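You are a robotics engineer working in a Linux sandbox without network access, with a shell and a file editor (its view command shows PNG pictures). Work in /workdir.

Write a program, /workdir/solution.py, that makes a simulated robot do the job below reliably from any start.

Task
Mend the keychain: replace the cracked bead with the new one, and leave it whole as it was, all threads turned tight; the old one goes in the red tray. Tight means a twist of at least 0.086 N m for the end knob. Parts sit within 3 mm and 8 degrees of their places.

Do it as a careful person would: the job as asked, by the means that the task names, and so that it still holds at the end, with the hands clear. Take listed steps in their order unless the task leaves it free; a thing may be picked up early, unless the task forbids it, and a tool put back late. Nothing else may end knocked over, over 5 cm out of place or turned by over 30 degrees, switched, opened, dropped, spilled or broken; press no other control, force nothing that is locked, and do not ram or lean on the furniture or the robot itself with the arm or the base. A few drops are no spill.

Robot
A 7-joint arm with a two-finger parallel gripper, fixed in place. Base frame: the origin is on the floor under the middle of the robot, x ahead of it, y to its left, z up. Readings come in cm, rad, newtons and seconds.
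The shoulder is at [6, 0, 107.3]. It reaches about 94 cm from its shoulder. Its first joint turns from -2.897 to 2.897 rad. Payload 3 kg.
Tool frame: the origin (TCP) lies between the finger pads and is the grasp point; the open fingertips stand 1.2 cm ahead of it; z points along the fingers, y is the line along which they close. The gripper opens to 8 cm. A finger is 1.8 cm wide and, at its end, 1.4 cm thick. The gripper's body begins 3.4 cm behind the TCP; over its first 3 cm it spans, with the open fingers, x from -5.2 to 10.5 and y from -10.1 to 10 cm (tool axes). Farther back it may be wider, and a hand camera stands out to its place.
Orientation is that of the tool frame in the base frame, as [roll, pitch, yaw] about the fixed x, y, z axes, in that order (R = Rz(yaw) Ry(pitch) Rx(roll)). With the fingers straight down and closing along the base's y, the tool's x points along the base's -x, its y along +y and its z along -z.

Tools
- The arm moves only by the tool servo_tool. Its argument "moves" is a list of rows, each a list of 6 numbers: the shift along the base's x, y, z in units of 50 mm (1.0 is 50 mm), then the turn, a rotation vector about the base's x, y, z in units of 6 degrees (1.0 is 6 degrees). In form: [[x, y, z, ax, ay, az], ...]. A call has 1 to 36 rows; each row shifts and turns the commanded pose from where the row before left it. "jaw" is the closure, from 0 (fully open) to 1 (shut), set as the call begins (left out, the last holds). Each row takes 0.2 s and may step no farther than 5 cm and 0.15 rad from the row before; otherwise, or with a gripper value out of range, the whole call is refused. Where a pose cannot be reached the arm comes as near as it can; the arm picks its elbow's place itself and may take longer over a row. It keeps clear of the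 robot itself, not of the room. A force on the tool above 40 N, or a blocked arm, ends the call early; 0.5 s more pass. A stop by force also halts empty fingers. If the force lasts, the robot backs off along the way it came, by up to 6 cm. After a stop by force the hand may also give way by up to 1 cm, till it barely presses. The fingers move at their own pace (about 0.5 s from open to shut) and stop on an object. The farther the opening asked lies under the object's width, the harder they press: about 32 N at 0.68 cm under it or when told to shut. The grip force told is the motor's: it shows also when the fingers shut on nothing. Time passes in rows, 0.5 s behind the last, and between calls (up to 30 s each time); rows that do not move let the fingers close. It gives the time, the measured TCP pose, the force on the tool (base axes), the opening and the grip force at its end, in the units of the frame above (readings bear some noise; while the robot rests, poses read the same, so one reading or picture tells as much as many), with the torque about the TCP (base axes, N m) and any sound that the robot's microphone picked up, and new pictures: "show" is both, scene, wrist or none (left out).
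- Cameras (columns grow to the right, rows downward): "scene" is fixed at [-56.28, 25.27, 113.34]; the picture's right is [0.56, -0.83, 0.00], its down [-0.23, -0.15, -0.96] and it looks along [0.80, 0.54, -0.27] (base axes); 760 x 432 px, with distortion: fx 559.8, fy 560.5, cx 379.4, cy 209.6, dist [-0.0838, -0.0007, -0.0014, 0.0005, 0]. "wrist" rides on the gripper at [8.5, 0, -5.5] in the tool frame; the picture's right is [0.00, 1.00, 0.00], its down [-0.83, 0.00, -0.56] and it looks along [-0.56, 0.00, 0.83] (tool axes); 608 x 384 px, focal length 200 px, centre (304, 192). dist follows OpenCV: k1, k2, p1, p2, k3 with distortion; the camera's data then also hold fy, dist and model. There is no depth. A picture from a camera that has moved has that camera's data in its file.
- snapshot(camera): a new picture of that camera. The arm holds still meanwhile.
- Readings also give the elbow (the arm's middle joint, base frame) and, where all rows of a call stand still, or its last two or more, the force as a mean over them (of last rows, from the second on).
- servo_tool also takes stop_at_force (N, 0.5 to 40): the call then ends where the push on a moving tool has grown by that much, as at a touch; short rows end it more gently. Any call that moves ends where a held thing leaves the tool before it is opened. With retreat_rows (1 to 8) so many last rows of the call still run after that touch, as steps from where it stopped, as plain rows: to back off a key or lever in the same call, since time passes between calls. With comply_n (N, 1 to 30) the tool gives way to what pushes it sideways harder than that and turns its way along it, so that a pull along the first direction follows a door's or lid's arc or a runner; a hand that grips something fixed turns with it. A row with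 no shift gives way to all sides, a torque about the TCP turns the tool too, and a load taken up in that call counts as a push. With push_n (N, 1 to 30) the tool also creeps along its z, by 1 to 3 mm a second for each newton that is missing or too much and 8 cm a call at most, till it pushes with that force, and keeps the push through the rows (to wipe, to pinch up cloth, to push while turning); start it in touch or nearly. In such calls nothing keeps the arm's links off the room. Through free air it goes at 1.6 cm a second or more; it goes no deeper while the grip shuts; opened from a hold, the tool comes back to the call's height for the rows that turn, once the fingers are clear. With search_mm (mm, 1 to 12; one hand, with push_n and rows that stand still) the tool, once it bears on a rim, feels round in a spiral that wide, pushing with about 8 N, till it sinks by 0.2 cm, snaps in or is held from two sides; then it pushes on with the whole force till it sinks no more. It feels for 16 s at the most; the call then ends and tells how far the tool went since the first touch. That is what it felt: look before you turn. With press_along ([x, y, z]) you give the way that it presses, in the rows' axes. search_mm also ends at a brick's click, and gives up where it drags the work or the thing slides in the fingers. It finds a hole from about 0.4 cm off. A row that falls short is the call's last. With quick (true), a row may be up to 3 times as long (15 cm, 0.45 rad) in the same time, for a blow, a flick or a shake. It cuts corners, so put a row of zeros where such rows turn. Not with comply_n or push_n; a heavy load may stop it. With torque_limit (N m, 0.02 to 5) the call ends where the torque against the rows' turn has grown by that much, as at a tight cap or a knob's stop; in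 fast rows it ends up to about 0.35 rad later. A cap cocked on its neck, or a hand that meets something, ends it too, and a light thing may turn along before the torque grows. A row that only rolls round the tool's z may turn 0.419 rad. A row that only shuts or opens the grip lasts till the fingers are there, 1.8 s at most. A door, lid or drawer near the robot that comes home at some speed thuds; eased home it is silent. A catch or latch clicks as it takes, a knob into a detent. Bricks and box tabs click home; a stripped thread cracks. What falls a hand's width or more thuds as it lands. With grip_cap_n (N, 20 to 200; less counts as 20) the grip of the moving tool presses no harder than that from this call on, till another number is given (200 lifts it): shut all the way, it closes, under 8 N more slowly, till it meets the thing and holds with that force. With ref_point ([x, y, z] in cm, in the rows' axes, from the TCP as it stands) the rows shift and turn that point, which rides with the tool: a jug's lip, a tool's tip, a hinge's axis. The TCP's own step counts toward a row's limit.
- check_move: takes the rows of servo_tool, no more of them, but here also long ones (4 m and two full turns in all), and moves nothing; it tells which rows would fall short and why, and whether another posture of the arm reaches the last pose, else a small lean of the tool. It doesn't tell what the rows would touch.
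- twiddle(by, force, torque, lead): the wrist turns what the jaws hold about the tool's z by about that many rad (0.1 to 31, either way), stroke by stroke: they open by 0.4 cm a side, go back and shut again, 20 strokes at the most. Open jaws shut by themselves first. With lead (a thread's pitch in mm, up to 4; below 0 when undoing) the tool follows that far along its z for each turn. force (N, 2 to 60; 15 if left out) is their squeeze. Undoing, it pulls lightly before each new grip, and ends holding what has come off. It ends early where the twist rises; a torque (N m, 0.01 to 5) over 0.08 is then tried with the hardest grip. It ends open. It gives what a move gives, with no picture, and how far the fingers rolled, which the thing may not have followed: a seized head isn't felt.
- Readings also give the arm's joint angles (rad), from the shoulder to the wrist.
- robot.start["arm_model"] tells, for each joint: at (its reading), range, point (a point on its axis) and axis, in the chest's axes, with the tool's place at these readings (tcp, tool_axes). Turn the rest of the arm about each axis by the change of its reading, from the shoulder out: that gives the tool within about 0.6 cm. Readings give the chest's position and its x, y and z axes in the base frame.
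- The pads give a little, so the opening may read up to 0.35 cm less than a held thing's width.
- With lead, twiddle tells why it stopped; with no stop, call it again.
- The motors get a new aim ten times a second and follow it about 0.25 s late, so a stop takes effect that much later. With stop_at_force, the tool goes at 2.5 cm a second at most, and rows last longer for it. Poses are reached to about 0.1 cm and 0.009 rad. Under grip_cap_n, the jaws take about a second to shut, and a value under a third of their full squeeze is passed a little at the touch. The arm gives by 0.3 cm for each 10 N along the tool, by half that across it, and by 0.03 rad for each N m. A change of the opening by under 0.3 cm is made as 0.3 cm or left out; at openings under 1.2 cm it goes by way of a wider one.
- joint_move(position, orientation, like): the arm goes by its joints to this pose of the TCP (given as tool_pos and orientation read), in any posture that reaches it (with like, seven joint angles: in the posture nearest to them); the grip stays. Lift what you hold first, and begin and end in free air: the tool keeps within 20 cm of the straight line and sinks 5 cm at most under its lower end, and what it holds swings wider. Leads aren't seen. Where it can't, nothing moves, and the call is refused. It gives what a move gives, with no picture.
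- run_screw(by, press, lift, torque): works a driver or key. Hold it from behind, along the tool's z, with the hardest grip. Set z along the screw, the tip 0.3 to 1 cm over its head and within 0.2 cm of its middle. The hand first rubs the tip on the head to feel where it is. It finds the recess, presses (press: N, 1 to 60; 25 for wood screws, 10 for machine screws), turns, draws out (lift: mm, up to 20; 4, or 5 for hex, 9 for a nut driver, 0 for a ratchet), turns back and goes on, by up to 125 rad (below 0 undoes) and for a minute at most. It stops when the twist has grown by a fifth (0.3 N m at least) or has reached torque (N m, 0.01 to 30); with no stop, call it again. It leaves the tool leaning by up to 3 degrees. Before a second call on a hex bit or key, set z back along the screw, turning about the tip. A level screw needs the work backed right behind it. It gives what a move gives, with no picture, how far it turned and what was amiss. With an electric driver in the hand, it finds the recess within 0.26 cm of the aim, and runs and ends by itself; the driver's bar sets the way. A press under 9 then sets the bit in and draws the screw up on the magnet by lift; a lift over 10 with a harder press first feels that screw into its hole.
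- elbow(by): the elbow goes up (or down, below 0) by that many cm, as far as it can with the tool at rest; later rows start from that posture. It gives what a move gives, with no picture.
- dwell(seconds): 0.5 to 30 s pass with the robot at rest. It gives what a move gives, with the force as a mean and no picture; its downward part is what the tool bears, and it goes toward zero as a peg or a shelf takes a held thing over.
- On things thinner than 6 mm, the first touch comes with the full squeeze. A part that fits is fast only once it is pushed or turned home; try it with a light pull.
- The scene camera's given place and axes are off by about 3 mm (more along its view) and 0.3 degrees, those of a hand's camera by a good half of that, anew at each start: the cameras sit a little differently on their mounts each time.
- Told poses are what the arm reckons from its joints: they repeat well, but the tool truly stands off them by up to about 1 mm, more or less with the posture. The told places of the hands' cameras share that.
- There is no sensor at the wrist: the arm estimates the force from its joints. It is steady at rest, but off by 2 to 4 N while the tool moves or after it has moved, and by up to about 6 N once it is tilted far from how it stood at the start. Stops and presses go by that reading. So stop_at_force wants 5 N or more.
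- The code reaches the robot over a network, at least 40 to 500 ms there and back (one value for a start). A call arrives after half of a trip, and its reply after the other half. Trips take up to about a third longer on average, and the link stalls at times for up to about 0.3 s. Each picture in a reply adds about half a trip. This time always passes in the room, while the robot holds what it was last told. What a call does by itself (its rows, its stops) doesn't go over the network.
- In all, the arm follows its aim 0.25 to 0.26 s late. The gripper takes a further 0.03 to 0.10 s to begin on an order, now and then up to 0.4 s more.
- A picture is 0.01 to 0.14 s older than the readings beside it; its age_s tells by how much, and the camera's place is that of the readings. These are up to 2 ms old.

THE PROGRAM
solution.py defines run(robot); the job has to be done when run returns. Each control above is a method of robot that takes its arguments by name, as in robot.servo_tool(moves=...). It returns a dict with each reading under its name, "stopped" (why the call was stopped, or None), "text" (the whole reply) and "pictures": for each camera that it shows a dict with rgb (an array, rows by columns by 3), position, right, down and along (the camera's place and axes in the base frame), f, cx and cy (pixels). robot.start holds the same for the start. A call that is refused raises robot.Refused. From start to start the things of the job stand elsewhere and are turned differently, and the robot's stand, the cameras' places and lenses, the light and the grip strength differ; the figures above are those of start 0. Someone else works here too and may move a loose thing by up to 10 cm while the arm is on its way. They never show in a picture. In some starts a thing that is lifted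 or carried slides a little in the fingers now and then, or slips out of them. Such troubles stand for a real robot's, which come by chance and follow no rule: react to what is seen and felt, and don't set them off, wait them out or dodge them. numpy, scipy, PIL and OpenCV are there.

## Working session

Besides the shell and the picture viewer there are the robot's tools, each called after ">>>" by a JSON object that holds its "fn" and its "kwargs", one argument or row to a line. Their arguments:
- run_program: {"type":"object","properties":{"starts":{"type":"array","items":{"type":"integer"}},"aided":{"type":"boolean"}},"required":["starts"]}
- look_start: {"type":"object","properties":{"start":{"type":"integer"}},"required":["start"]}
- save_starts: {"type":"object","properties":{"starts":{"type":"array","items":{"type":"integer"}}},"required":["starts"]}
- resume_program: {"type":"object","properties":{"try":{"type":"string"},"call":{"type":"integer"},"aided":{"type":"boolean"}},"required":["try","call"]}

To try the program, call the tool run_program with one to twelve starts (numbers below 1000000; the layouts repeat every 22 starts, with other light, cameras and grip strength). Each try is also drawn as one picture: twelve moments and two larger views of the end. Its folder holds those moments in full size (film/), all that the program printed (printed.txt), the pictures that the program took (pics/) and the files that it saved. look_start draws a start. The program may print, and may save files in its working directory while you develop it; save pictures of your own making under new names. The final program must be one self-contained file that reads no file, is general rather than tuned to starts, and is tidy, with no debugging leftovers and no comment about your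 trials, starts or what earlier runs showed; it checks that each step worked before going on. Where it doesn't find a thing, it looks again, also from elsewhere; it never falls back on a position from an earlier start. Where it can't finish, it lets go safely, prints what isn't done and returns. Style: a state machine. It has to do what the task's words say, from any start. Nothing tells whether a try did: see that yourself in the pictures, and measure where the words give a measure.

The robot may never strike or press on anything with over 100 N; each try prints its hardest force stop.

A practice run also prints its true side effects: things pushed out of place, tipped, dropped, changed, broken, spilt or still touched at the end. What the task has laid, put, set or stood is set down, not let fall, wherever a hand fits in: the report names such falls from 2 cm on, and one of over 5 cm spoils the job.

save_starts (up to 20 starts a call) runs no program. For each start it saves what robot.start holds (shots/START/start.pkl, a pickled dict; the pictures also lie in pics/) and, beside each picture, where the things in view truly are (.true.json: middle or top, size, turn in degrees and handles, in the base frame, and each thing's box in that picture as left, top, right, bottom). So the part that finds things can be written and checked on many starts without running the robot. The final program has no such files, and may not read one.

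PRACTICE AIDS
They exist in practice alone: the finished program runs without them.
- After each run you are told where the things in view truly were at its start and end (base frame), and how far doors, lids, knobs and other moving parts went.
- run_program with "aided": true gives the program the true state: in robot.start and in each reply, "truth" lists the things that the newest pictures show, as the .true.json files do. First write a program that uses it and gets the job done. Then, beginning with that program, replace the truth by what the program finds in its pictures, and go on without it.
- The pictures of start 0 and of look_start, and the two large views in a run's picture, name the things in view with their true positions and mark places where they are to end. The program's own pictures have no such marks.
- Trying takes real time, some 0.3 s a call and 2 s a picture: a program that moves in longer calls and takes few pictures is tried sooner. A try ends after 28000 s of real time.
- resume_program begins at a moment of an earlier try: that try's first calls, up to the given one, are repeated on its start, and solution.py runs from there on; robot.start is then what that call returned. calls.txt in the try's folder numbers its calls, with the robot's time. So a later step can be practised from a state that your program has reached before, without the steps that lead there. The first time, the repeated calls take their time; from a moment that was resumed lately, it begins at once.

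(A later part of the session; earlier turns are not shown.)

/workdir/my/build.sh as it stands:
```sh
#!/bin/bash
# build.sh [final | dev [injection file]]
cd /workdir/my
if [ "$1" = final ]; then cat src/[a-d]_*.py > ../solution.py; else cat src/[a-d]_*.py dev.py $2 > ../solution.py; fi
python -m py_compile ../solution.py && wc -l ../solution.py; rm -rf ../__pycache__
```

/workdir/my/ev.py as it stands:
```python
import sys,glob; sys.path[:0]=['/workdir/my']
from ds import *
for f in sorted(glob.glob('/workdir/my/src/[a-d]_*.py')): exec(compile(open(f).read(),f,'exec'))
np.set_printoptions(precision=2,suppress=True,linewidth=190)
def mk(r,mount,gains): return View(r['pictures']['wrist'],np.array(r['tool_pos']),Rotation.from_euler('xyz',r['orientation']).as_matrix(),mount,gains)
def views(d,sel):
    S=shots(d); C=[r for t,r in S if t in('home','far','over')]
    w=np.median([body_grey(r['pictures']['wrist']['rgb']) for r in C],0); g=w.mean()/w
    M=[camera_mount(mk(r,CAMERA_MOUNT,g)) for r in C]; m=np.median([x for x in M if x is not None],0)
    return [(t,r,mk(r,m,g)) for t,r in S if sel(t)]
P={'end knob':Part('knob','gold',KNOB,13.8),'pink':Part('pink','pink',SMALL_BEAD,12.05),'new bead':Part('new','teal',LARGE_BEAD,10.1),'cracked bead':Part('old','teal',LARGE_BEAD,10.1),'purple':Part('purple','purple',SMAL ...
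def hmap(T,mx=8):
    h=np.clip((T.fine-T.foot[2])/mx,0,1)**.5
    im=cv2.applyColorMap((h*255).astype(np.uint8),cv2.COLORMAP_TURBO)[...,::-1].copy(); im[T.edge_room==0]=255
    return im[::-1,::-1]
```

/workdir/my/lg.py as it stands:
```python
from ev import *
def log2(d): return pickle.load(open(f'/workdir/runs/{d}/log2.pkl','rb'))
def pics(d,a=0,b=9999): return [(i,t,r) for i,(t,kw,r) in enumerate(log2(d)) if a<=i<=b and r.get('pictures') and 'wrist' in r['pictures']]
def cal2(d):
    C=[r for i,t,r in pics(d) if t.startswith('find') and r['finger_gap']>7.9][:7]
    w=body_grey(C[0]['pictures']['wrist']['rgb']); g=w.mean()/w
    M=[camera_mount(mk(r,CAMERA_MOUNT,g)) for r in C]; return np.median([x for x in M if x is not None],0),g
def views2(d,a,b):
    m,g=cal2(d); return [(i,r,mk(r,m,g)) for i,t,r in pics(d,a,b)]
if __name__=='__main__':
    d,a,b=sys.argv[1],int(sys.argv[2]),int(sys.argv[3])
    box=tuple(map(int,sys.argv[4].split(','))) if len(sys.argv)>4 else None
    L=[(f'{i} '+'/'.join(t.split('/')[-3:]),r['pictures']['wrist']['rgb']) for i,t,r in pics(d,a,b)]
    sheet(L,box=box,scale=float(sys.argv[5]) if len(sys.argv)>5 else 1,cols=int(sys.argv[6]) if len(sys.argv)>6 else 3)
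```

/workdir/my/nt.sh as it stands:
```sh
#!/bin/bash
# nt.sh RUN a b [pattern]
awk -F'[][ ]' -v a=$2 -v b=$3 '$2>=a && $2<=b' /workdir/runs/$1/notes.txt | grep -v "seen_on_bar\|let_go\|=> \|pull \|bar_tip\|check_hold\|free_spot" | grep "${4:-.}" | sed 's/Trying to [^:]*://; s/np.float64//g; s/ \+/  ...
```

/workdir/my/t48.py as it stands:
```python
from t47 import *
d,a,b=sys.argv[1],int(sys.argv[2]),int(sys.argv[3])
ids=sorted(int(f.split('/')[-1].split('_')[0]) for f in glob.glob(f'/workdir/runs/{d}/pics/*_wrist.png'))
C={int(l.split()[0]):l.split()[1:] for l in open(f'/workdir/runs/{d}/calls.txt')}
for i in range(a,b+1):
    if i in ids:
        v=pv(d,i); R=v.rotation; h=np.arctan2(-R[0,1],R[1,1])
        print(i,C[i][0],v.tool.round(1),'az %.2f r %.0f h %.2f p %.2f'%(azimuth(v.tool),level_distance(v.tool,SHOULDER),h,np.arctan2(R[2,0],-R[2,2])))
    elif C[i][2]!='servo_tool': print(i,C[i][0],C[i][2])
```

```bash
cd /workdir/my && cat t35.py | head -12; python t35.py 055_start41 | cut -c1-160 | head; ./nt.sh 055_start41 470 720 . 130 | head -30; tail -8 ../runs/055_start23/notes.txt | cut -c1-140
```

```text
from lg import *
for d in sys.argv[1:]:
    L=log2(d); last={}; print('==',d)
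    for i,(t,kw,r) in enumerate(L):
        if not r.get('pictures'): continue
        for x in r.get('truth') or []:
            if x['name'] in('scrap tray','bead peg board','leaflet','large bead'):
                p=np.array(x['centre'][:2]+[x['yaw']/10]); n=x['name']
                if n in last and np.abs(p-last[n][1]).max()>0.25: print(n,last[n][0],'->',i,p-last[n][1])
                last[n]=(i,p)
    del L
== 055_start41
scrap tray 510 -> 522 [-1.3 -1.3  0. ]
scrap tray 544 -> 556 [-0.8 -0.9  0. ]
scrap tray 629 -> 640 [-1.3 -0.2  0. ]
[474 905] INJECT fall pink bead [-0.04 -6.53 16.73]
[476 907] >> injected
[502 948] survey (False,) tray [10.5 8.5]
[510 970] pink bead at [24.97 68.85 74.96] -> [24.74 68.65 75.44] tilt 90 | err [ 0.04 -0.05 0.14] tilt 90 yaw 159.0
[516 988] roll_free [-0.71 -0.71 0. ]((2.2885990241925502), (0.0040000050730421635))
[516 988] >> the pink bead had to be rolled out of a tight place first
[544 1046] pink bead at [24.74 68.65 75.44] -> [23.11 66.86 75.4 ] tilt 90 | err [ 0.11 -0.04 0.1 ] tilt 90 yaw 161.0
[550 1066] roll_free [-0.71 -0.71 0. ]((2.30058546825649), (-0.0020000129071948117))
[550 1066] >> the pink bead had to be rolled out of a tight place first
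[578 1122] pink bead at [23.11 66.86 75.4 ] -> [21.29 64.82 75.36] tilt 90 | err [ 0.09 -0.08 0.06] tilt 90 yaw 166.0
[578 1122] BG [0.11 0.25 0.53] turn 2.95 pitch -0.48 gap 3.4 room 8.9
[584 1138] >> the fingers met something beside the pink bead
[605 1179] pink bead at [21.29 64.82 75.36] -> [21.32 64.91 75.4 ] tilt 90 | err [0.12 0.01 0.1 ] tilt 90 yaw 166.0
[605 1179] BG [ 0. -0.26 0.49] turn 0.25 pitch -0.48 gap 3.4 room 8.0
[609 1190] >> the fingers met something beside the pink bead
[629 1230] pink bead at [21.32 64.91 75.4 ] -> [21.31 64.89 75.4 ] tilt 90 | err [ 0.11 -0.01 0.1 ] tilt 90 yaw 166.0
[629 1230] BG [0.1 0.23 0.49] turn 2.95 pitch -0.48 gap 3.4 room 9.0
[634 1243] roll_free [-0.97 -0.26 0. ]((1.85658546825649), (0.0020000129071948117))
[634 1243] >> the pink bead had to be rolled out of a tight place first
[660 1287] survey (False,) tray [10.5 9. ]
[669 1309] pink bead at [18.72 64.47 75.56] -> [18.81 64.5 75.42] tilt 90 | err [0.11 0. 0.12] tilt 90 yaw 157.0
[669 1309] BG [0.09 0.22 0.47] turn 2.95 pitch -0.48 gap 3.4 room 6.2
[674 1318] take pink bead [0.03 0. 0.51] [ 0.89 0.07 -0.46] gap 1.9
[693 1357] pink bead at [31.45 61.22 75.12] -> [31.1 60.84 74.9 ] tilt 0 | err [ 0.1 -0.06 0.1 ] tilt 0 yaw 68.0
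[693 1357] BG [0. 0. 0.4] turn 2.05 pitch 0.00 gap 3.4 room 22.8
[698 1371] take pink bead [-0. -0. 0.34] [-0. -0. -1.] gap 1.88
[704 1387] offer depth 0.70
[442 918] before twist [-3.0, 3.0]
[446 923] tighten => INSPECT
[452 933] seen_on_bar new bead [-0.02  0.04 10.2 ] err [13.95  3.25  8.28] tilt 0 yaw 33.0
[452 933] seen_on_bar pink bead [-0.02  0.06 12.05] err [ 0.06 -0.03  4.63] tilt 0 yaw 2.0
[452 933] seen_on_bar end knob [ 0.03  0.02 13.81] err [-9.4   7.34 12.69] tilt 0 yaw -3.0
[462 950] survey () tray [ 8.59 10.6 ]
[462 950] inspect => DONE
[465 954] >> The keychain is mended.
```

View /workdir/runs/055_start23/film.png

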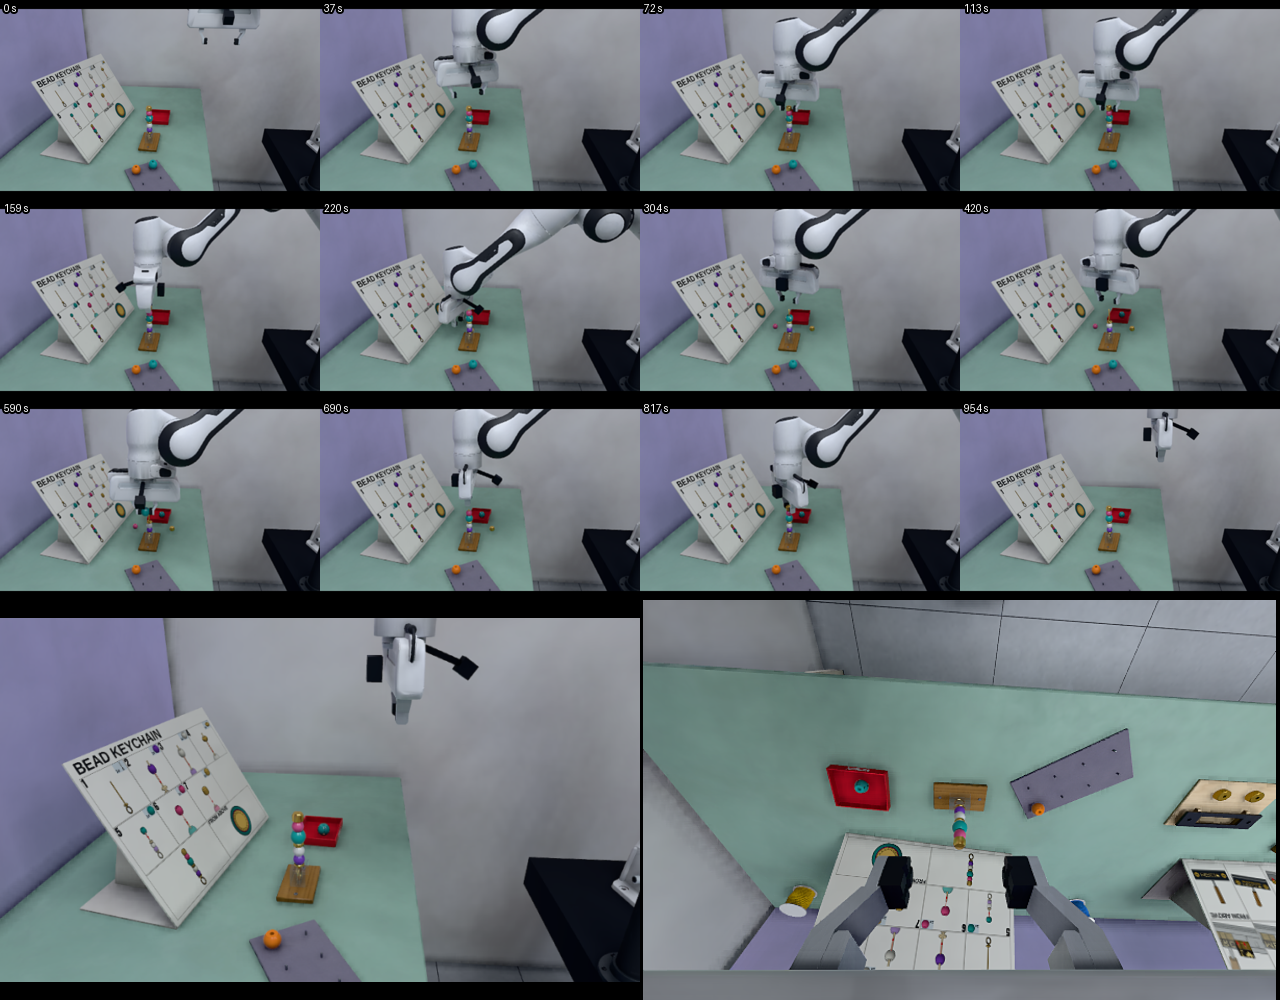

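```bash
cd /workdir/my && python - <<'E'
from lg import *
for d in ('055_start23','054_start115'):
    L=log2(d); prev=None
    for i,(t,kw,r) in enumerate(L):
        if not r.get('pictures'): continue
        has=bool(r.get('truth'))
        if has!=prev: print(d,i,'/'.join(t.split('/')[-3:]),has,repr(r.get('truth'))[:60] if not has else [(x['name'],x['centre'],x['tilt']) for x in r['truth'] if x['name'] in('new bead','end knob')])
        prev=has
    del L
E
./nt.sh 055_start23 0 470 'INJECT\|>>\|take\| at ' 120 | tail -22; grep "seen_on_bar new" ../runs/055_start23/notes.txt | cut -c1-60 | tail -8;  grep "seen_on_bar new" ../runs/055_start26/notes.txt | cut -c1-60 | tail -3
```

```text
055_start23 0 start True [('new bead', [-11.9, 63.2, 75.7], 0), ('end knob', [2.0, 66.5, 87.8], 0)]
055_start23 230 locate/examine/look False []
054_start115 1 balance_white True [('new bead', [-5.0, 51.2, 75.3], 120), ('end knob', [10.9, 67.2, 74.9], 0)]
054_start115 47 locate/examine/look False []
054_start115 66 offers/check_hold/look True [('new bead', [-7.1, 66.0, 90.9], 180), ('end knob', [10.9, 67.2, 74.9], 0)]
[190 312] INJECT fall cracked bead [-0. -0.03 17.39]
[192 314] >> injected
[212 356] cracked bead at [ 5.97 66.63 90.69] -> [13.89 68.25 75. ] tilt 90 | err [ 0.09 -0.15 -0.2 ] tilt 90 yaw -134.0
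[218 368] take cracked bead [ 0.24 -0. 0.37] [-0.92 -0.05 0.39] gap 2.49
[236 404] cracked bead at [22.38 65.44 75.7 ] -> [21.89 64.32 75.41] tilt 0 | err [-0.31 -1.18 -4.99] tilt 153 yaw -51.0
[256 444] new bead at [-11.76 63.09 75.38] -> [-11.74 63.16 75.57] tilt 0 | err [ 0.16 -0.04 -0.13] tilt 0 yaw 33.0
[261 453] take new bead [0.02 0. 0.39] [ 0. -0. -1.] gap 2.46
[264 459] INJECT fall new bead [-0.08 9.05 14.73]
[266 461] >> injected
[294 516] new bead at [-6.98 65.92 90.82] -> [-5.85 60.32 74.97] tilt 0 | err [ 6.05 -2.88 -0.73] tilt 0 yaw 33.0
[301 532] take new bead [-0.14 -0. 0.44] [-0. 0. -1.] gap 2.41
[304 537] INJECT fall new bead [0.02 9.04 6.6 ]
[306 539] >> injected
[325 576] new bead at [-6.88 65.99 84.07] -> [-6.83 65.88 74.97] tilt 0 | err [ 5.07 2.68 -0.73] tilt 0 yaw 33.0
[330 584] take new bead [-0.08 -0. 0.4 ] [-0. 0. -1.] gap 2.41
[363 642] pink bead at [11.62 74.04 74.61] -> [11.64 74.02 74.67] tilt 0 | err [ 0.04 -0.18 -0.13] tilt 0 yaw -107.0
[368 655] take pink bead [0.07 0. 0.4 ] [ 0. 0. -1.] gap 1.91
[400 715] end knob at [11.54 59.01 74.95] -> [11.58 59. 74.76] tilt 0 | err [ 0.08 -0.1 -0.14] tilt 0 yaw -3.0
[406 729] take end knob [ 0.08 -0. 0.44] [ 0. 0. -1.] gap 1.86
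[437 902] ! tighten the twist at the wrist rose to the torque asked for [] 8.849
[439 913] ! tighten the twist at the wrist rose to the torque asked for [] 0.035
[465 954] >> The keychain is mended.
[245 420] seen_on_bar new bead no
[276 474] seen_on_bar new bead no
[276 474] seen_on_bar new bead no
[316 553] seen_on_bar new bead no
[316 553] seen_on_bar new bead no
[346 612] seen_on_bar new bead [-0.03  0.03 10.16] err [13.9
[353 622] seen_on_bar new bead [-0.04  0.03 10.15] err [13.9
[452 933] seen_on_bar new bead [-0.02  0.04 10.2 ] err [13.9
[359 637] seen_on_bar new bead [ 0.07  0.03 10.15] err [0.02
[366 646] seen_on_bar new bead [ 0.07  0.04 10.15] err [0.03
[466 949] seen_on_bar new bead [ 0.05  0.01 10.21] err [0.  
```

```bash
cd /workdir/my && ./build.sh final && cp ../solution.py final_b.py && diff final_a.py final_b.py
```

```text
1578 ../solution.py
25a26
> MAST_AZIMUTH, MAST_RANGE = 1.7, 56.0         # a wrist past the one and within the other is by it
432a434,439
>     def cramped(self):
>         """By the mast, the elbow has no room for a hand that faces right and leans to the left."""
>         wrist = self.wrist()[0]
>         return (self.pitch < -0.1 and self.heading - azimuth(self.position) < -0.9
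>                 and azimuth(wrist) > MAST_AZIMUTH and level_distance(wrist, SHOULDER) < MAST_RANGE)
> 
436c443
<                 and not self.too_far())
---
>                 and not self.too_far() and not self.cramped())
1149a1157,1159
>     def still_holding(self):
>         return self.hold is not None and self.arm.gap > self.hold.part.radius
> 
1157c1167
<         if self.arm.gap < part.radius:
---
>         if not self.still_holding():
1213,1216c1223,1229
<             self.travel(self.above(Pose(ground + 6 * UP, heading)))
<             if self.terrain.shows_bare(self.arm.look(), ground, 2.2):
<                 return self.lower_onto(ground, heading, pitch)
<             self.terrain.occupy(ground, 2.2)
---
>             try:
>                 self.travel(self.above(Pose(ground + 6 * UP, heading)))
>                 if self.terrain.shows_bare(self.arm.look(), ground, 2.2):
>                     return self.lower_onto(ground, heading, pitch)
>             finally:
>                 if self.still_holding():         # this place is no good
>                     self.terrain.occupy(ground, 2.2)
1220c1233,1237
<         self.arm.feel(self.arm.pose.at(at_height(self.arm.position, self.foot[2])), 0.4)
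---
>         """The last resort: take the held part as low as the arm will go, and let go."""
>         level = self.above(self.arm.pose._replace(pitch=0))
>         with suppress(Trouble):
>             self.travel(level)
>             self.arm.feel(level.at(at_height(level.position, self.foot[2])), 0.4)
1299c1316
<                 if self.hold and self.arm.gap > self.hold.part.radius:
---
>                 if self.still_holding():
```

>>> {"fn": "run_program", "kwargs": {
  "starts": [202,203,204,205,206,207,208,209,210,211,212]
}}

```text
start 202: the program ran to its end; ended at 716 s after 353 calls; force stops 0; side effects: none; picture: runs/056_start202/film.png
truly, at the start (base frame, cm): small bead middle [2.0, 71.5, 79.5], turned 0.0 degrees; small bead middle [2.0, 71.5, 81.2], turned 0.0 degrees; spacer bead middle [2.0, 71.5, 82.5], turned 0.0 degrees; new bead middle [-8.7, 59.8, 75.7], turned -6.0 degrees; small bead middle [2.0, 71.5, 86.0], turned 0.0 degrees; end knob middle [2.0, 71.5, 87.8], turned 0.0 degrees; cracked bead middle [2.0, 71.5, 84.1], turned 0.0 degrees; red tray top [21.0, 70.5, 74.4], turned 0.0 degrees
truly, at the end (base frame, cm): small bead middle [2.0, 71.5, 79.5], turned -4.0 degrees; small bead middle [2.0, 71.5, 81.2], turned -4.0 degrees; spacer bead middle [2.0, 71.5, 82.5], turned -4.0 degrees; new bead middle [2.0, 71.5, 84.1], turned -16.0 degrees; small bead middle [2.0, 71.5, 86.0], turned -17.0 degrees; end knob middle [2.0, 71.5, 87.8], turned 5.0 degrees; cracked bead middle [21.1, 70.6, 75.5], turned 7.0 degrees; red tray top [21.0, 70.5, 74.4], turned 0.0 degrees; keychain bar middle [2.0, 71.5, 81.3], turned -3.0 degrees; large bead middle [-8.1, 65.1, 75.7], turned -6.0 degrees; bead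 peg board middle [-16.5, 63.3, 74.7], turned -6.0 degrees; scrap tray middle [21.0, 70.5, 74.9], turned 0.0 degrees
The keychain is mended.

start 203: the program ran to its end; ended at 867 s after 398 calls; force stops 0; side effects: none; picture: runs/056_start203/film.png
truly, at the start (base frame, cm): small bead middle [2.0, 66.5, 79.5], turned 0.0 degrees; small bead middle [2.0, 66.5, 81.2], turned 0.0 degrees; spacer bead middle [2.0, 66.5, 82.5], turned 0.0 degrees; new bead middle [-10.6, 59.6, 75.7], turned -4.0 degrees; small bead middle [2.0, 66.5, 86.0], turned 0.0 degrees; end knob middle [2.0, 66.5, 87.8], turned 0.0 degrees; cracked bead middle [2.0, 66.5, 84.1], turned 0.0 degrees; red tray top [21.0, 65.5, 74.4], turned 0.0 degrees; keychain bar middle [2.0, 66.5, 81.3], turned 0.0 degrees; large bead middle [-10.3, 65.0, 75.7], turned -4.0 degrees; bead peg board middle [-18.5, 62.8, 74.7], turned -4.0 degrees
truly, at the end (base frame, cm): small bead middle [2.1, 66.5, 79.5], turned -3.0 degrees; small bead middle [2.1, 66.5, 81.2], turned -3.0 degrees; spacer bead middle [2.1, 66.5, 82.5], turned -3.0 degrees; new bead middle [2.0, 66.6, 84.1], turned -15.0 degrees; small bead middle [2.1, 66.5, 86.0], turned -2.0 degrees; end knob middle [2.0, 66.5, 87.8], turned -24.0 degrees; cracked bead middle [21.1, 65.7, 75.5], turned 6.0 degrees; red tray top [21.0, 65.5, 74.4], turned 0.0 degrees; keychain bar middle [2.0, 66.5, 81.3], turned -4.0 degrees; large bead middle [-10.3, 65.0, 75.7], turned -4.0 degrees; scrap tray middle [21.0, 65.5, 74.9], turned 0.0 degrees; bead peg board middle [-18.5, 62.8, 74.7], turned -4.0 degrees
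Trying to thread the new bead: stopped in row 7: the arm was blocked (arm near the robot's body); the commanded pose is now the measured one
Trying to thread the pink bead: stopped in row 5: the held thing left the tool; the commanded pose is now the measured one
The keychain is mended.

start 204: the program ran to its end; ended at 847 s after 362 calls; force stops 0; side effects: none; picture: runs/056_start204/film.png
truly, at the start (base frame, cm): small bead middle [48.4, 52.7, 79.5], turned -45.0 degrees; small bead middle [48.4, 52.7, 81.2], turned -45.0 degrees; spacer bead middle [48.4, 52.7, 82.5], turned -45.0 degrees; new bead middle [36.2, 43.2, 75.7], turned -43.0 degrees; small bead middle [48.4, 52.7, 86.0], turned -45.0 degrees; end knob middle [48.4, 52.7, 87.8], turned -45.0 degrees; cracked bead middle [48.4, 52.7, 84.1], turned -45.0 degrees; red tray top [61.2, 38.5, 74.4], turned -45.0 degrees; large bead middle [39.9, 47.1, 75.7], turned -43.0 degrees; keychain bar middle [48.4, 52.7, 81.3], turned -45.0 degrees; bead peg board middle [32.2, 50.7, 74.7], turned -43.0 degrees
truly, at the end (base frame, cm): small bead middle [48.4, 52.7, 79.5], turned -50.0 degrees; small bead middle [48.4, 52.7, 81.2], turned -50.0 degrees; spacer bead middle [48.4, 52.7, 82.5], turned -50.0 degrees; new bead middle [48.4, 52.7, 84.1], turned -48.0 degrees; small bead middle [48.4, 52.6, 86.0], turned -85.0 degrees; end knob middle [48.4, 52.7, 87.8], turned 154.0 degrees; cracked bead middle [61.1, 38.5, 75.5], turned -38.0 degrees; red tray top [61.2, 38.5, 74.4], turned -45.0 degrees; large bead middle [39.9, 47.1, 75.7], turned -43.0 degrees; keychain bar middle [48.4, 52.7, 81.3], turned -49.0 degrees; bead peg board middle [32.2, 50.7, 74.7],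 turned -43.0 degrees; scrap tray middle [61.2, 38.5, 74.9], turned -45.0 degrees
Trying to thread the pink bead: stopped in row 3: the held thing left the tool; the commanded pose is now the measured one
The keychain is mended.

start 205: the program ran to its end; ended at 815 s after 410 calls; force stops 0; side effects: none; picture: runs/056_start205/film.png
truly, at the start (base frame, cm): small bead middle [2.0, 71.5, 79.5], turned 0.0 degrees; small bead middle [2.0, 71.5, 81.2], turned 0.0 degrees; spacer bead middle [2.0, 71.5, 82.5], turned 0.0 degrees; new bead middle [-13.2, 77.1, 75.7], turned 3.0 degrees; small bead middle [2.0, 71.5, 86.0], turned 0.0 degrees; end knob middle [2.0, 71.5, 87.8], turned 0.0 degrees; cracked bead middle [2.0, 71.5, 84.1], turned 0.0 degrees; red tray top [21.0, 70.5, 74.4], turned 0.0 degrees; keychain bar middle [2.0, 71.5, 81.3], turned 0.0 degrees
truly, at the end (base frame, cm): small bead middle [2.1, 71.5, 79.5], turned -6.0 degrees; small bead middle [2.1, 71.5, 81.2], turned -6.0 degrees; spacer bead middle [2.1, 71.5, 82.5], turned -6.0 degrees; new bead middle [2.0, 71.5, 84.1], turned -51.0 degrees; small bead middle [2.0, 71.5, 86.0], turned -13.0 degrees; end knob middle [2.0, 71.5, 87.8], turned -14.0 degrees; cracked bead middle [21.0, 70.7, 75.5], turned 22.0 degrees; red tray top [21.0, 70.5, 74.4], turned 0.0 degrees; keychain bar middle [2.0, 71.5, 81.3], turned -3.0 degrees; scrap tray middle [21.0, 70.5, 74.9], turned 0.0 degrees; large bead middle [-13.5, 82.5, 75.7], turned 3.0 degrees; leaflet middle [14.3, 92.2, 87.3], turned -12.0 degrees
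Trying to put the cracked bead in the red tray: stopped in row 5: the held thing left the tool; the commanded pose is now the measured one
Trying to start the end knob on its thread: stopped in row 23: the held thing left the tool; the commanded pose is now the measured one
The keychain is mended.

start 206: the program ran to its end; ended at 747 s after 340 calls; force stops 0; side effects: none; picture: runs/056_start206/film.png
truly, at the start (base frame, cm): small bead middle [12.0, 76.5, 79.5], turned 0.0 degrees; small bead middle [12.0, 76.5, 81.2], turned 0.0 degrees; spacer bead middle [12.0, 76.5, 82.5], turned 0.0 degrees; new bead middle [-4.1, 68.9, 75.7], turned 18.0 degrees; small bead middle [12.0, 76.5, 86.0], turned 0.0 degrees; end knob middle [12.0, 76.5, 87.8], turned 0.0 degrees; cracked bead middle [12.0, 76.5, 84.1], turned 0.0 degrees; red tray top [31.0, 75.5, 74.4], turned 0.0 degrees
truly, at the end (base frame, cm): small bead middle [12.0, 76.5, 79.5], turned -2.0 degrees; small bead middle [12.0, 76.5, 81.2], turned -2.0 degrees; spacer bead middle [12.0, 76.5, 82.5], turned -2.0 degrees; new bead middle [12.0, 76.5, 84.1], turned 6.0 degrees; small bead middle [12.0, 76.5, 86.0], turned 5.0 degrees; end knob middle [12.0, 76.5, 87.8], turned -24.0 degrees; cracked bead middle [31.2, 75.4, 75.5], turned 19.0 degrees; red tray top [31.0, 75.5, 74.4], turned 0.0 degrees; keychain bar middle [12.0, 76.5, 81.3], turned -4.0 degrees; large bead middle [-5.8, 74.0, 75.7], turned 18.0 degrees; scrap tray middle [31.0, 75.5, 74.9], turned 0.0 degrees; bead peg board middle [-12.6, 69.0, 74.7], turned 18.0 degrees
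The keychain is mended.

start 207: the program ran to its end; ended at 2977 s after 1423 calls; force stops 0; side effects: wj bead new on the floor; picture: runs/056_start207/film.png
truly, at the start (base frame, cm): small bead middle [12.0, 71.5, 79.5], turned 0.0 degrees; small bead middle [12.0, 71.5, 81.2], turned 0.0 degrees; spacer bead middle [12.0, 71.5, 82.5], turned 0.0 degrees; new bead middle [-3.9, 58.4, 75.7], turned -4.0 degrees; small bead middle [12.0, 71.5, 86.0], turned 0.0 degrees; end knob middle [12.0, 71.5, 87.8], turned 0.0 degrees; cracked bead middle [12.0, 71.5, 84.1], turned 0.0 degrees; red tray top [31.0, 70.5, 74.4], turned 0.0 degrees
truly, at the end (base frame, cm): small bead middle [12.0, 71.5, 79.5], turned 3.0 degrees; small bead middle [12.0, 71.5, 81.2], turned 3.0 degrees; spacer bead middle [12.0, 71.5, 82.5], turned 3.0 degrees; small bead middle [21.4, 75.7, 74.8], turned 50.0 degrees; end knob middle [21.5, 63.7, 74.9], turned -68.0 degrees; cracked bead middle [31.2, 70.6, 75.5], turned 7.0 degrees; red tray top [31.0, 70.5, 74.4], turned 0.0 degrees; keychain bar middle [12.0, 71.5, 81.3], turned 3.0 degrees; large bead middle [-3.5, 63.8, 75.7], turned -4.0 degrees; bead peg board middle [-11.8, 61.6, 74.7], turned -4.0 degrees; scrap tray middle [31.0, 70.5, 74.9], turned 0.0 degrees
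Trying to thread the new bead: stopped in row 1: the held thing left the tool; the commanded pose is now the measured one
Trying to thread the new bead: the new bead is nowhere to be seen
Trying to thread the new bead: the new bead is nowhere to be seen
Trying to thread the new bead: the new bead is nowhere to be seen
Trying to thread the new bead: the new bead is nowhere to be seen
Trying to thread the new bead: the new bead is nowhere to be seen
Trying to thread the new bead: the new bead is nowhere to be seen
Trying to thread the new bead: the new bead is nowhere to be seen
Trying to thread the new bead: the new bead is nowhere to be seen
Trying to thread the new bead: the new bead is nowhere to be seen
Trying to thread the new bead: the new bead is nowhere to be seen
Trying to thread the new bead: the new bead is nowhere to be seen
Trying to thread the new bead: the new bead is nowhere to be seen
Trying to thread the new bead: the new bead is nowhere to be seen
Trying to thread the new bead: the new bead is nowhere to be seen
Not done: thread the new bead; thread the pink bead; start the end knob on its thread; tighten the end knob; check the keychain

start 208: the program ran to its end; ended at 713 s after 338 calls; force stops 0; side effects: none; picture: runs/056_start208/film.png
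truly, at the start (base frame, cm): small bead middle [17.0, 71.5, 79.5], turned 0.0 degrees; small bead middle [17.0, 71.5, 81.2], turned 0.0 degrees; spacer bead middle [17.0, 71.5, 82.5], turned 0.0 degrees; new bead middle [1.8, 63.8, 75.7], turned -29.0 degrees; small bead middle [17.0, 71.5, 86.0], turned 0.0 degrees; end knob middle [17.0, 71.5, 87.8], turned 0.0 degrees; cracked bead middle [17.0, 71.5, 84.1], turned 0.0 degrees; red tray top [36.0, 70.5, 74.4], turned 0.0 degrees; keychain bar middle [17.0, 71.5, 81.3], turned 0.0 degrees; large bead middle [4.4, 68.6, 75.7], turned -29.0 degrees
truly, at the end (base frame, cm): small bead middle [17.1, 71.5, 79.5], turned -2.0 degrees; small bead middle [17.1, 71.5, 81.2], turned -2.0 degrees; spacer bead middle [17.1, 71.5, 82.5], turned -2.0 degrees; new bead middle [17.1, 71.5, 84.1], turned -40.0 degrees; small bead middle [17.1, 71.4, 86.0], turned 3.0 degrees; end knob middle [17.1, 71.5, 87.8], turned -3.0 degrees; cracked bead middle [36.1, 70.5, 75.5], turned 8.0 degrees; red tray top [36.0, 70.5, 74.4], turned 0.0 degrees; keychain bar middle [17.1, 71.5, 81.3], turned -3.0 degrees; large bead middle [4.4, 68.6, 75.7], turned -29.0 degrees; bead peg board middle [-4.0, 70.1, 74.7], turned -29.0 degrees; scrap tray middle [36.0, 70.5, 74.9], turned 0.0 degrees
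The keychain is mended.

start 209: the program ran to its end; ended at 793 s after 402 calls; force stops 0; side effects: none; picture: runs/056_start209/film.png
truly, at the start (base frame, cm): small bead middle [48.4, 45.6, 79.5], turned -45.0 degrees; small bead middle [48.4, 45.6, 81.2], turned -45.0 degrees; spacer bead middle [48.4, 45.6, 82.5], turned -45.0 degrees; new bead middle [38.7, 57.8, 75.7], turned -22.0 degrees; small bead middle [48.4, 45.6, 86.0], turned -45.0 degrees; end knob middle [48.4, 45.6, 87.8], turned -45.0 degrees; cracked bead middle [48.4, 45.6, 84.1], turned -45.0 degrees; red tray top [44.6, 37.7, 74.4], turned -41.0 degrees; keychain bar middle [48.4, 45.6, 81.3], turned -45.0 degrees; scrap tray middle [44.6, 37.7, 74.9], turned -41.0 degrees; large bead middle [40.8, 62.8, 75.7], turned -22.0 degrees; bead peg board middle [32.2, 63.4, 74.7], turned -22.0 degrees; leaflet middle [65.9, 65.1, 87.3], turned -49.0 degrees
truly, at the end (base frame, cm): small bead middle [48.5, 45.6, 79.5], turned -49.0 degrees; small bead middle [48.5, 45.6, 81.2], turned -49.0 degrees; spacer bead middle [48.5, 45.6, 82.5], turned -49.0 degrees; new bead middle [48.5, 45.6, 84.1], turned -71.0 degrees; small bead middle [48.5, 45.6, 86.0], turned -40.0 degrees; end knob middle [48.5, 45.6, 87.8], turned -37.0 degrees; cracked bead middle [44.8, 37.7, 75.5], turned -72.0 degrees; red tray top [44.6, 37.6, 74.4], turned -41.0 degrees; keychain bar middle [48.5, 45.6, 81.3], turned -49.0 degrees; scrap tray middle [44.6, 37.6, 74.9], turned -41.0 degrees; large bead middle [40.4, 62.4, 75.7], turned -24.0 degrees; bead peg board middle [31.9, 63.3, 74.7], turned -24.0 degrees
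Trying to unscrew the end knob: stopped in row 6: the held thing left the tool; the commanded pose is now the measured one
The keychain is mended.

start 210: the program ran to its end; ended at 713 s after 326 calls; force stops 0; side effects: none; picture: runs/056_start210/film.png
truly, at the start (base frame, cm): small bead middle [7.0, 66.5, 79.5], turned 0.0 degrees; small bead middle [7.0, 66.5, 81.2], turned 0.0 degrees; spacer bead middle [7.0, 66.5, 82.5], turned 0.0 degrees; new bead middle [-10.6, 59.5, 75.7], turned -27.0 degrees; small bead middle [7.0, 66.5, 86.0], turned 0.0 degrees; end knob middle [7.0, 66.5, 87.8], turned 0.0 degrees; cracked bead middle [7.0, 66.5, 84.1], turned 0.0 degrees; red tray top [26.0, 65.5, 74.4], turned 0.0 degrees; scrap tray middle [26.0, 65.5, 74.9], turned 0.0 degrees; keychain bar middle [7.0, 66.5, 81.3], turned 0.0 degrees
truly, at the end (base frame, cm): small bead middle [7.0, 66.5, 79.5], turned -4.0 degrees; small bead middle [7.0, 66.5, 81.2], turned -4.0 degrees; spacer bead middle [7.0, 66.5, 82.5], turned -4.0 degrees; new bead middle [6.9, 66.5, 84.1], turned -43.0 degrees; small bead middle [6.9, 66.5, 86.0], turned -13.0 degrees; end knob middle [7.0, 66.5, 87.8], turned -22.0 degrees; cracked bead middle [26.0, 65.5, 75.5], turned 4.0 degrees; red tray top [26.0, 65.5, 74.4], turned 0.0 degrees; keychain bar middle [7.0, 66.5, 81.3], turned -4.0 degrees; large bead middle [-8.1, 64.3, 75.7], turned -27.0 degrees; scrap tray middle [26.0, 65.5, 74.9], turned 0.0 degrees; bead peg board middle [-16.6, 65.6, 74.7], turned -27.0 degrees
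The keychain is mended.

start 211: the program ran to its end; ended at 693 s after 340 calls; force stops 0; side effects: none; picture: runs/056_start211/film.png
truly, at the start (base frame, cm): small bead middle [52.0, 56.2, 79.5], turned -45.0 degrees; small bead middle [52.0, 56.2, 81.2], turned -45.0 degrees; spacer bead middle [52.0, 56.2, 82.5], turned -45.0 degrees; new bead middle [34.5, 58.7, 75.7], turned -73.0 degrees; small bead middle [52.0, 56.2, 86.0], turned -45.0 degrees; end knob middle [52.0, 56.2, 87.8], turned -45.0 degrees; cracked bead middle [52.0, 56.2, 84.1], turned -45.0 degrees; red tray top [64.7, 42.1, 74.4], turned -45.0 degrees; keychain bar middle [52.0, 56.2, 81.3], turned -45.0 degrees; large bead middle [39.7, 60.2, 75.7], turned -73.0 degrees; bead peg board middle [34.8, 67.2, 74.7], turned -73.0 degrees
truly, at the end (base frame, cm): small bead middle [52.0, 56.2, 79.5], turned -44.0 degrees; small bead middle [52.0, 56.2, 81.2], turned -44.0 degrees; spacer bead middle [52.0, 56.2, 82.5], turned -44.0 degrees; new bead middle [52.0, 56.3, 84.1], turned -79.0 degrees; small bead middle [52.0, 56.2, 86.0], turned -52.0 degrees; end knob middle [52.0, 56.2, 87.8], turned -70.0 degrees; cracked bead middle [64.6, 42.1, 75.5], turned -38.0 degrees; red tray top [64.7, 42.1, 74.4], turned -45.0 degrees; keychain bar middle [52.0, 56.2, 81.3], turned -44.0 degrees; large bead middle [39.7, 60.2, 75.7], turned -73.0 degrees; scrap tray middle [64.7, 42.1, 74.9], turned -45.0 degrees; bead peg board middle [34.8, 67.2, 74.7], turned -73.0 degrees
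The keychain is mended.

start 212: the program ran to its end; ended at 896 s after 424 calls; force stops 0; side effects: none; picture: runs/056_start212/film.png
truly, at the start (base frame, cm): small bead middle [7.0, 71.5, 79.5], turned 0.0 degrees; small bead middle [7.0, 71.5, 81.2], turned 0.0 degrees; spacer bead middle [7.0, 71.5, 82.5], turned 0.0 degrees; new bead middle [-5.6, 59.2, 75.7], turned 4.0 degrees; small bead middle [7.0, 71.5, 86.0], turned 0.0 degrees; end knob middle [7.0, 71.5, 87.8], turned 0.0 degrees; cracked bead middle [7.0, 71.5, 84.1], turned 0.0 degrees; red tray top [26.0, 70.5, 74.4], turned 0.0 degrees; bead peg board middle [-13.9, 61.4, 74.7], turned 4.0 degrees; thumb nut middle [-47.0, 67.3, 75.1], turned 0.0 degrees; clamp rest middle [-50.5, 70.5, 74.7], turned 0.0 degrees; large bead middle [-6.0, 64.6, 75.7], turned 4.0 degrees
truly, at the end (base frame, cm): small bead middle [7.0, 71.5, 79.5], turned -4.0 degrees; small bead middle [7.0, 71.5, 81.2], turned -4.0 degrees; spacer bead middle [7.0, 71.5, 82.5], turned -4.0 degrees; new bead middle [7.0, 71.6, 84.1], turned -8.0 degrees; small bead middle [7.0, 71.6, 86.0], turned 90.0 degrees; end knob middle [7.0, 71.5, 87.8], turned -131.0 degrees; cracked bead middle [26.3, 70.5, 75.5], turned 2.0 degrees; red tray top [26.0, 70.5, 74.4], turned 0.0 degrees; keychain bar middle [7.0, 71.5, 81.3], turned -4.0 degrees; large bead middle [-6.0, 64.6, 75.7], turned 4.0 degrees; bead peg board middle [-13.9, 61.4, 74.7], turned 4.0 degrees; scrap tray middle [26.0, 70.5, 74.9], turned 0.0 degrees; leaflet middle [14.3, 92.0, 87.3], turned 2.0 degrees
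Trying to put the pink bead aside: stopped in row 14: the held thing left the tool; the commanded pose is now the measured one
Trying to put the cracked bead in the red tray: stopped in row 7: the held thing left the tool; the commanded pose is now the measured one
The keychain is mended.
```

```bash
cd /workdir/my && cmp ../solution.py final_b.py && python t48.py 056_start207 205 275 | cut -d' ' -f1,3-; sed -n 175,215p ../runs/056_start207/calls.txt | awk '{printf "%s:%s%s ", $1,$2,($4=="servo_tool"?"":$4)}'
```

```text
205 [31.2 70.4 80. ] az 1.23 r 75 h 1.28 p -0.31
207 [37.1 67.5 78.7] az 1.14 r 74 h -0.47 p -0.00
211 [12.  71.4 91.4] az 1.49 r 72 h 0.29 p -0.01
214 [12.  71.4 91.4] az 1.49 r 72 h 1.49 p -0.00
216 [12.  71.4 91.3] az 1.49 r 72 h 2.69 p 0.00
219 [-3.6 58.2 79.8] az 1.73 r 59 h -1.70 p -0.30
221 [-10.1  57.9  78.6] az 1.84 r 60 h -3.09 p -0.31
224 [-3.7 58.2 79.9] az 1.74 r 59 h 1.78 p -0.30
226 [ 2.8 58.3 78.7] az 1.62 r 58 h 0.03 p -0.01
229 [-3.8 58.2 79.7] az 1.74 r 59 h 0.04 p -0.00
241 [12.  71.4 91.3] az 1.49 r 72 h 0.28 p -0.00
243 [12.  71.4 91.4] az 1.49 r 72 h 1.49 p -0.01
245 [12.  71.5 91.4] az 1.49 r 72 h 2.68 p -0.00
249 [-3.9 58.2 79.8] az 1.74 r 59 h -1.70 p -0.31
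251 [-10.3  58.   78.7] az 1.85 r 60 h -3.10 p -0.31
253 [-3.8 58.3 80. ] az 1.74 r 59 h 1.79 p -0.31
255 [ 2.6 58.5 78.7] az 1.63 r 59 h 0.04 p -0.00
259 [12.  71.5 91.3] az 1.49 r 72 h 0.29 p -0.01
261 [11.9 71.5 91.3] az 1.49 r 72 h 1.48 p -0.00
263 [11.9 71.5 91.3] az 1.49 r 72 h 2.69 p -0.00
266 [ 10.6  55.5 105.9] az 1.49 r 56 h 1.49 p -0.00
268 [ 27.6  67.1 105.9] az 1.26 r 70 h 1.49 p -0.00
271 [ -4.2  69.8 105.9] az 1.72 r 71 h 1.49 p -0.00
273 [ 11.7  68.6 105.9] az 1.49 r 69 h 1.49 p -0.00
275 [36.7 67.4 78.7] az 1.14 r 74 h -0.47 p -0.00
175:306.3 176:307.3 177:309.9 178:310.8 179:313.5 180:314.4 181:315.6 182:320.6 183:321.5 184:325.0 185:325.9 186:329.3 187:330.3 188:335.2 189:336.1 190:337.6 191:339.6 192:340.5 193:343.1 194:344.4 195:346.0 196:346.6 197:347.8 198:348.7 199:349.6 200:350.7 201:354.7 202:355.6 203:356.5 204:359.1 205:360.1 206:362.7 207:363.6 208:364.8 209:369.8 210:370.7 211:374.2 212:375.1 213:378.5 214:379.4 215:384.3 
```

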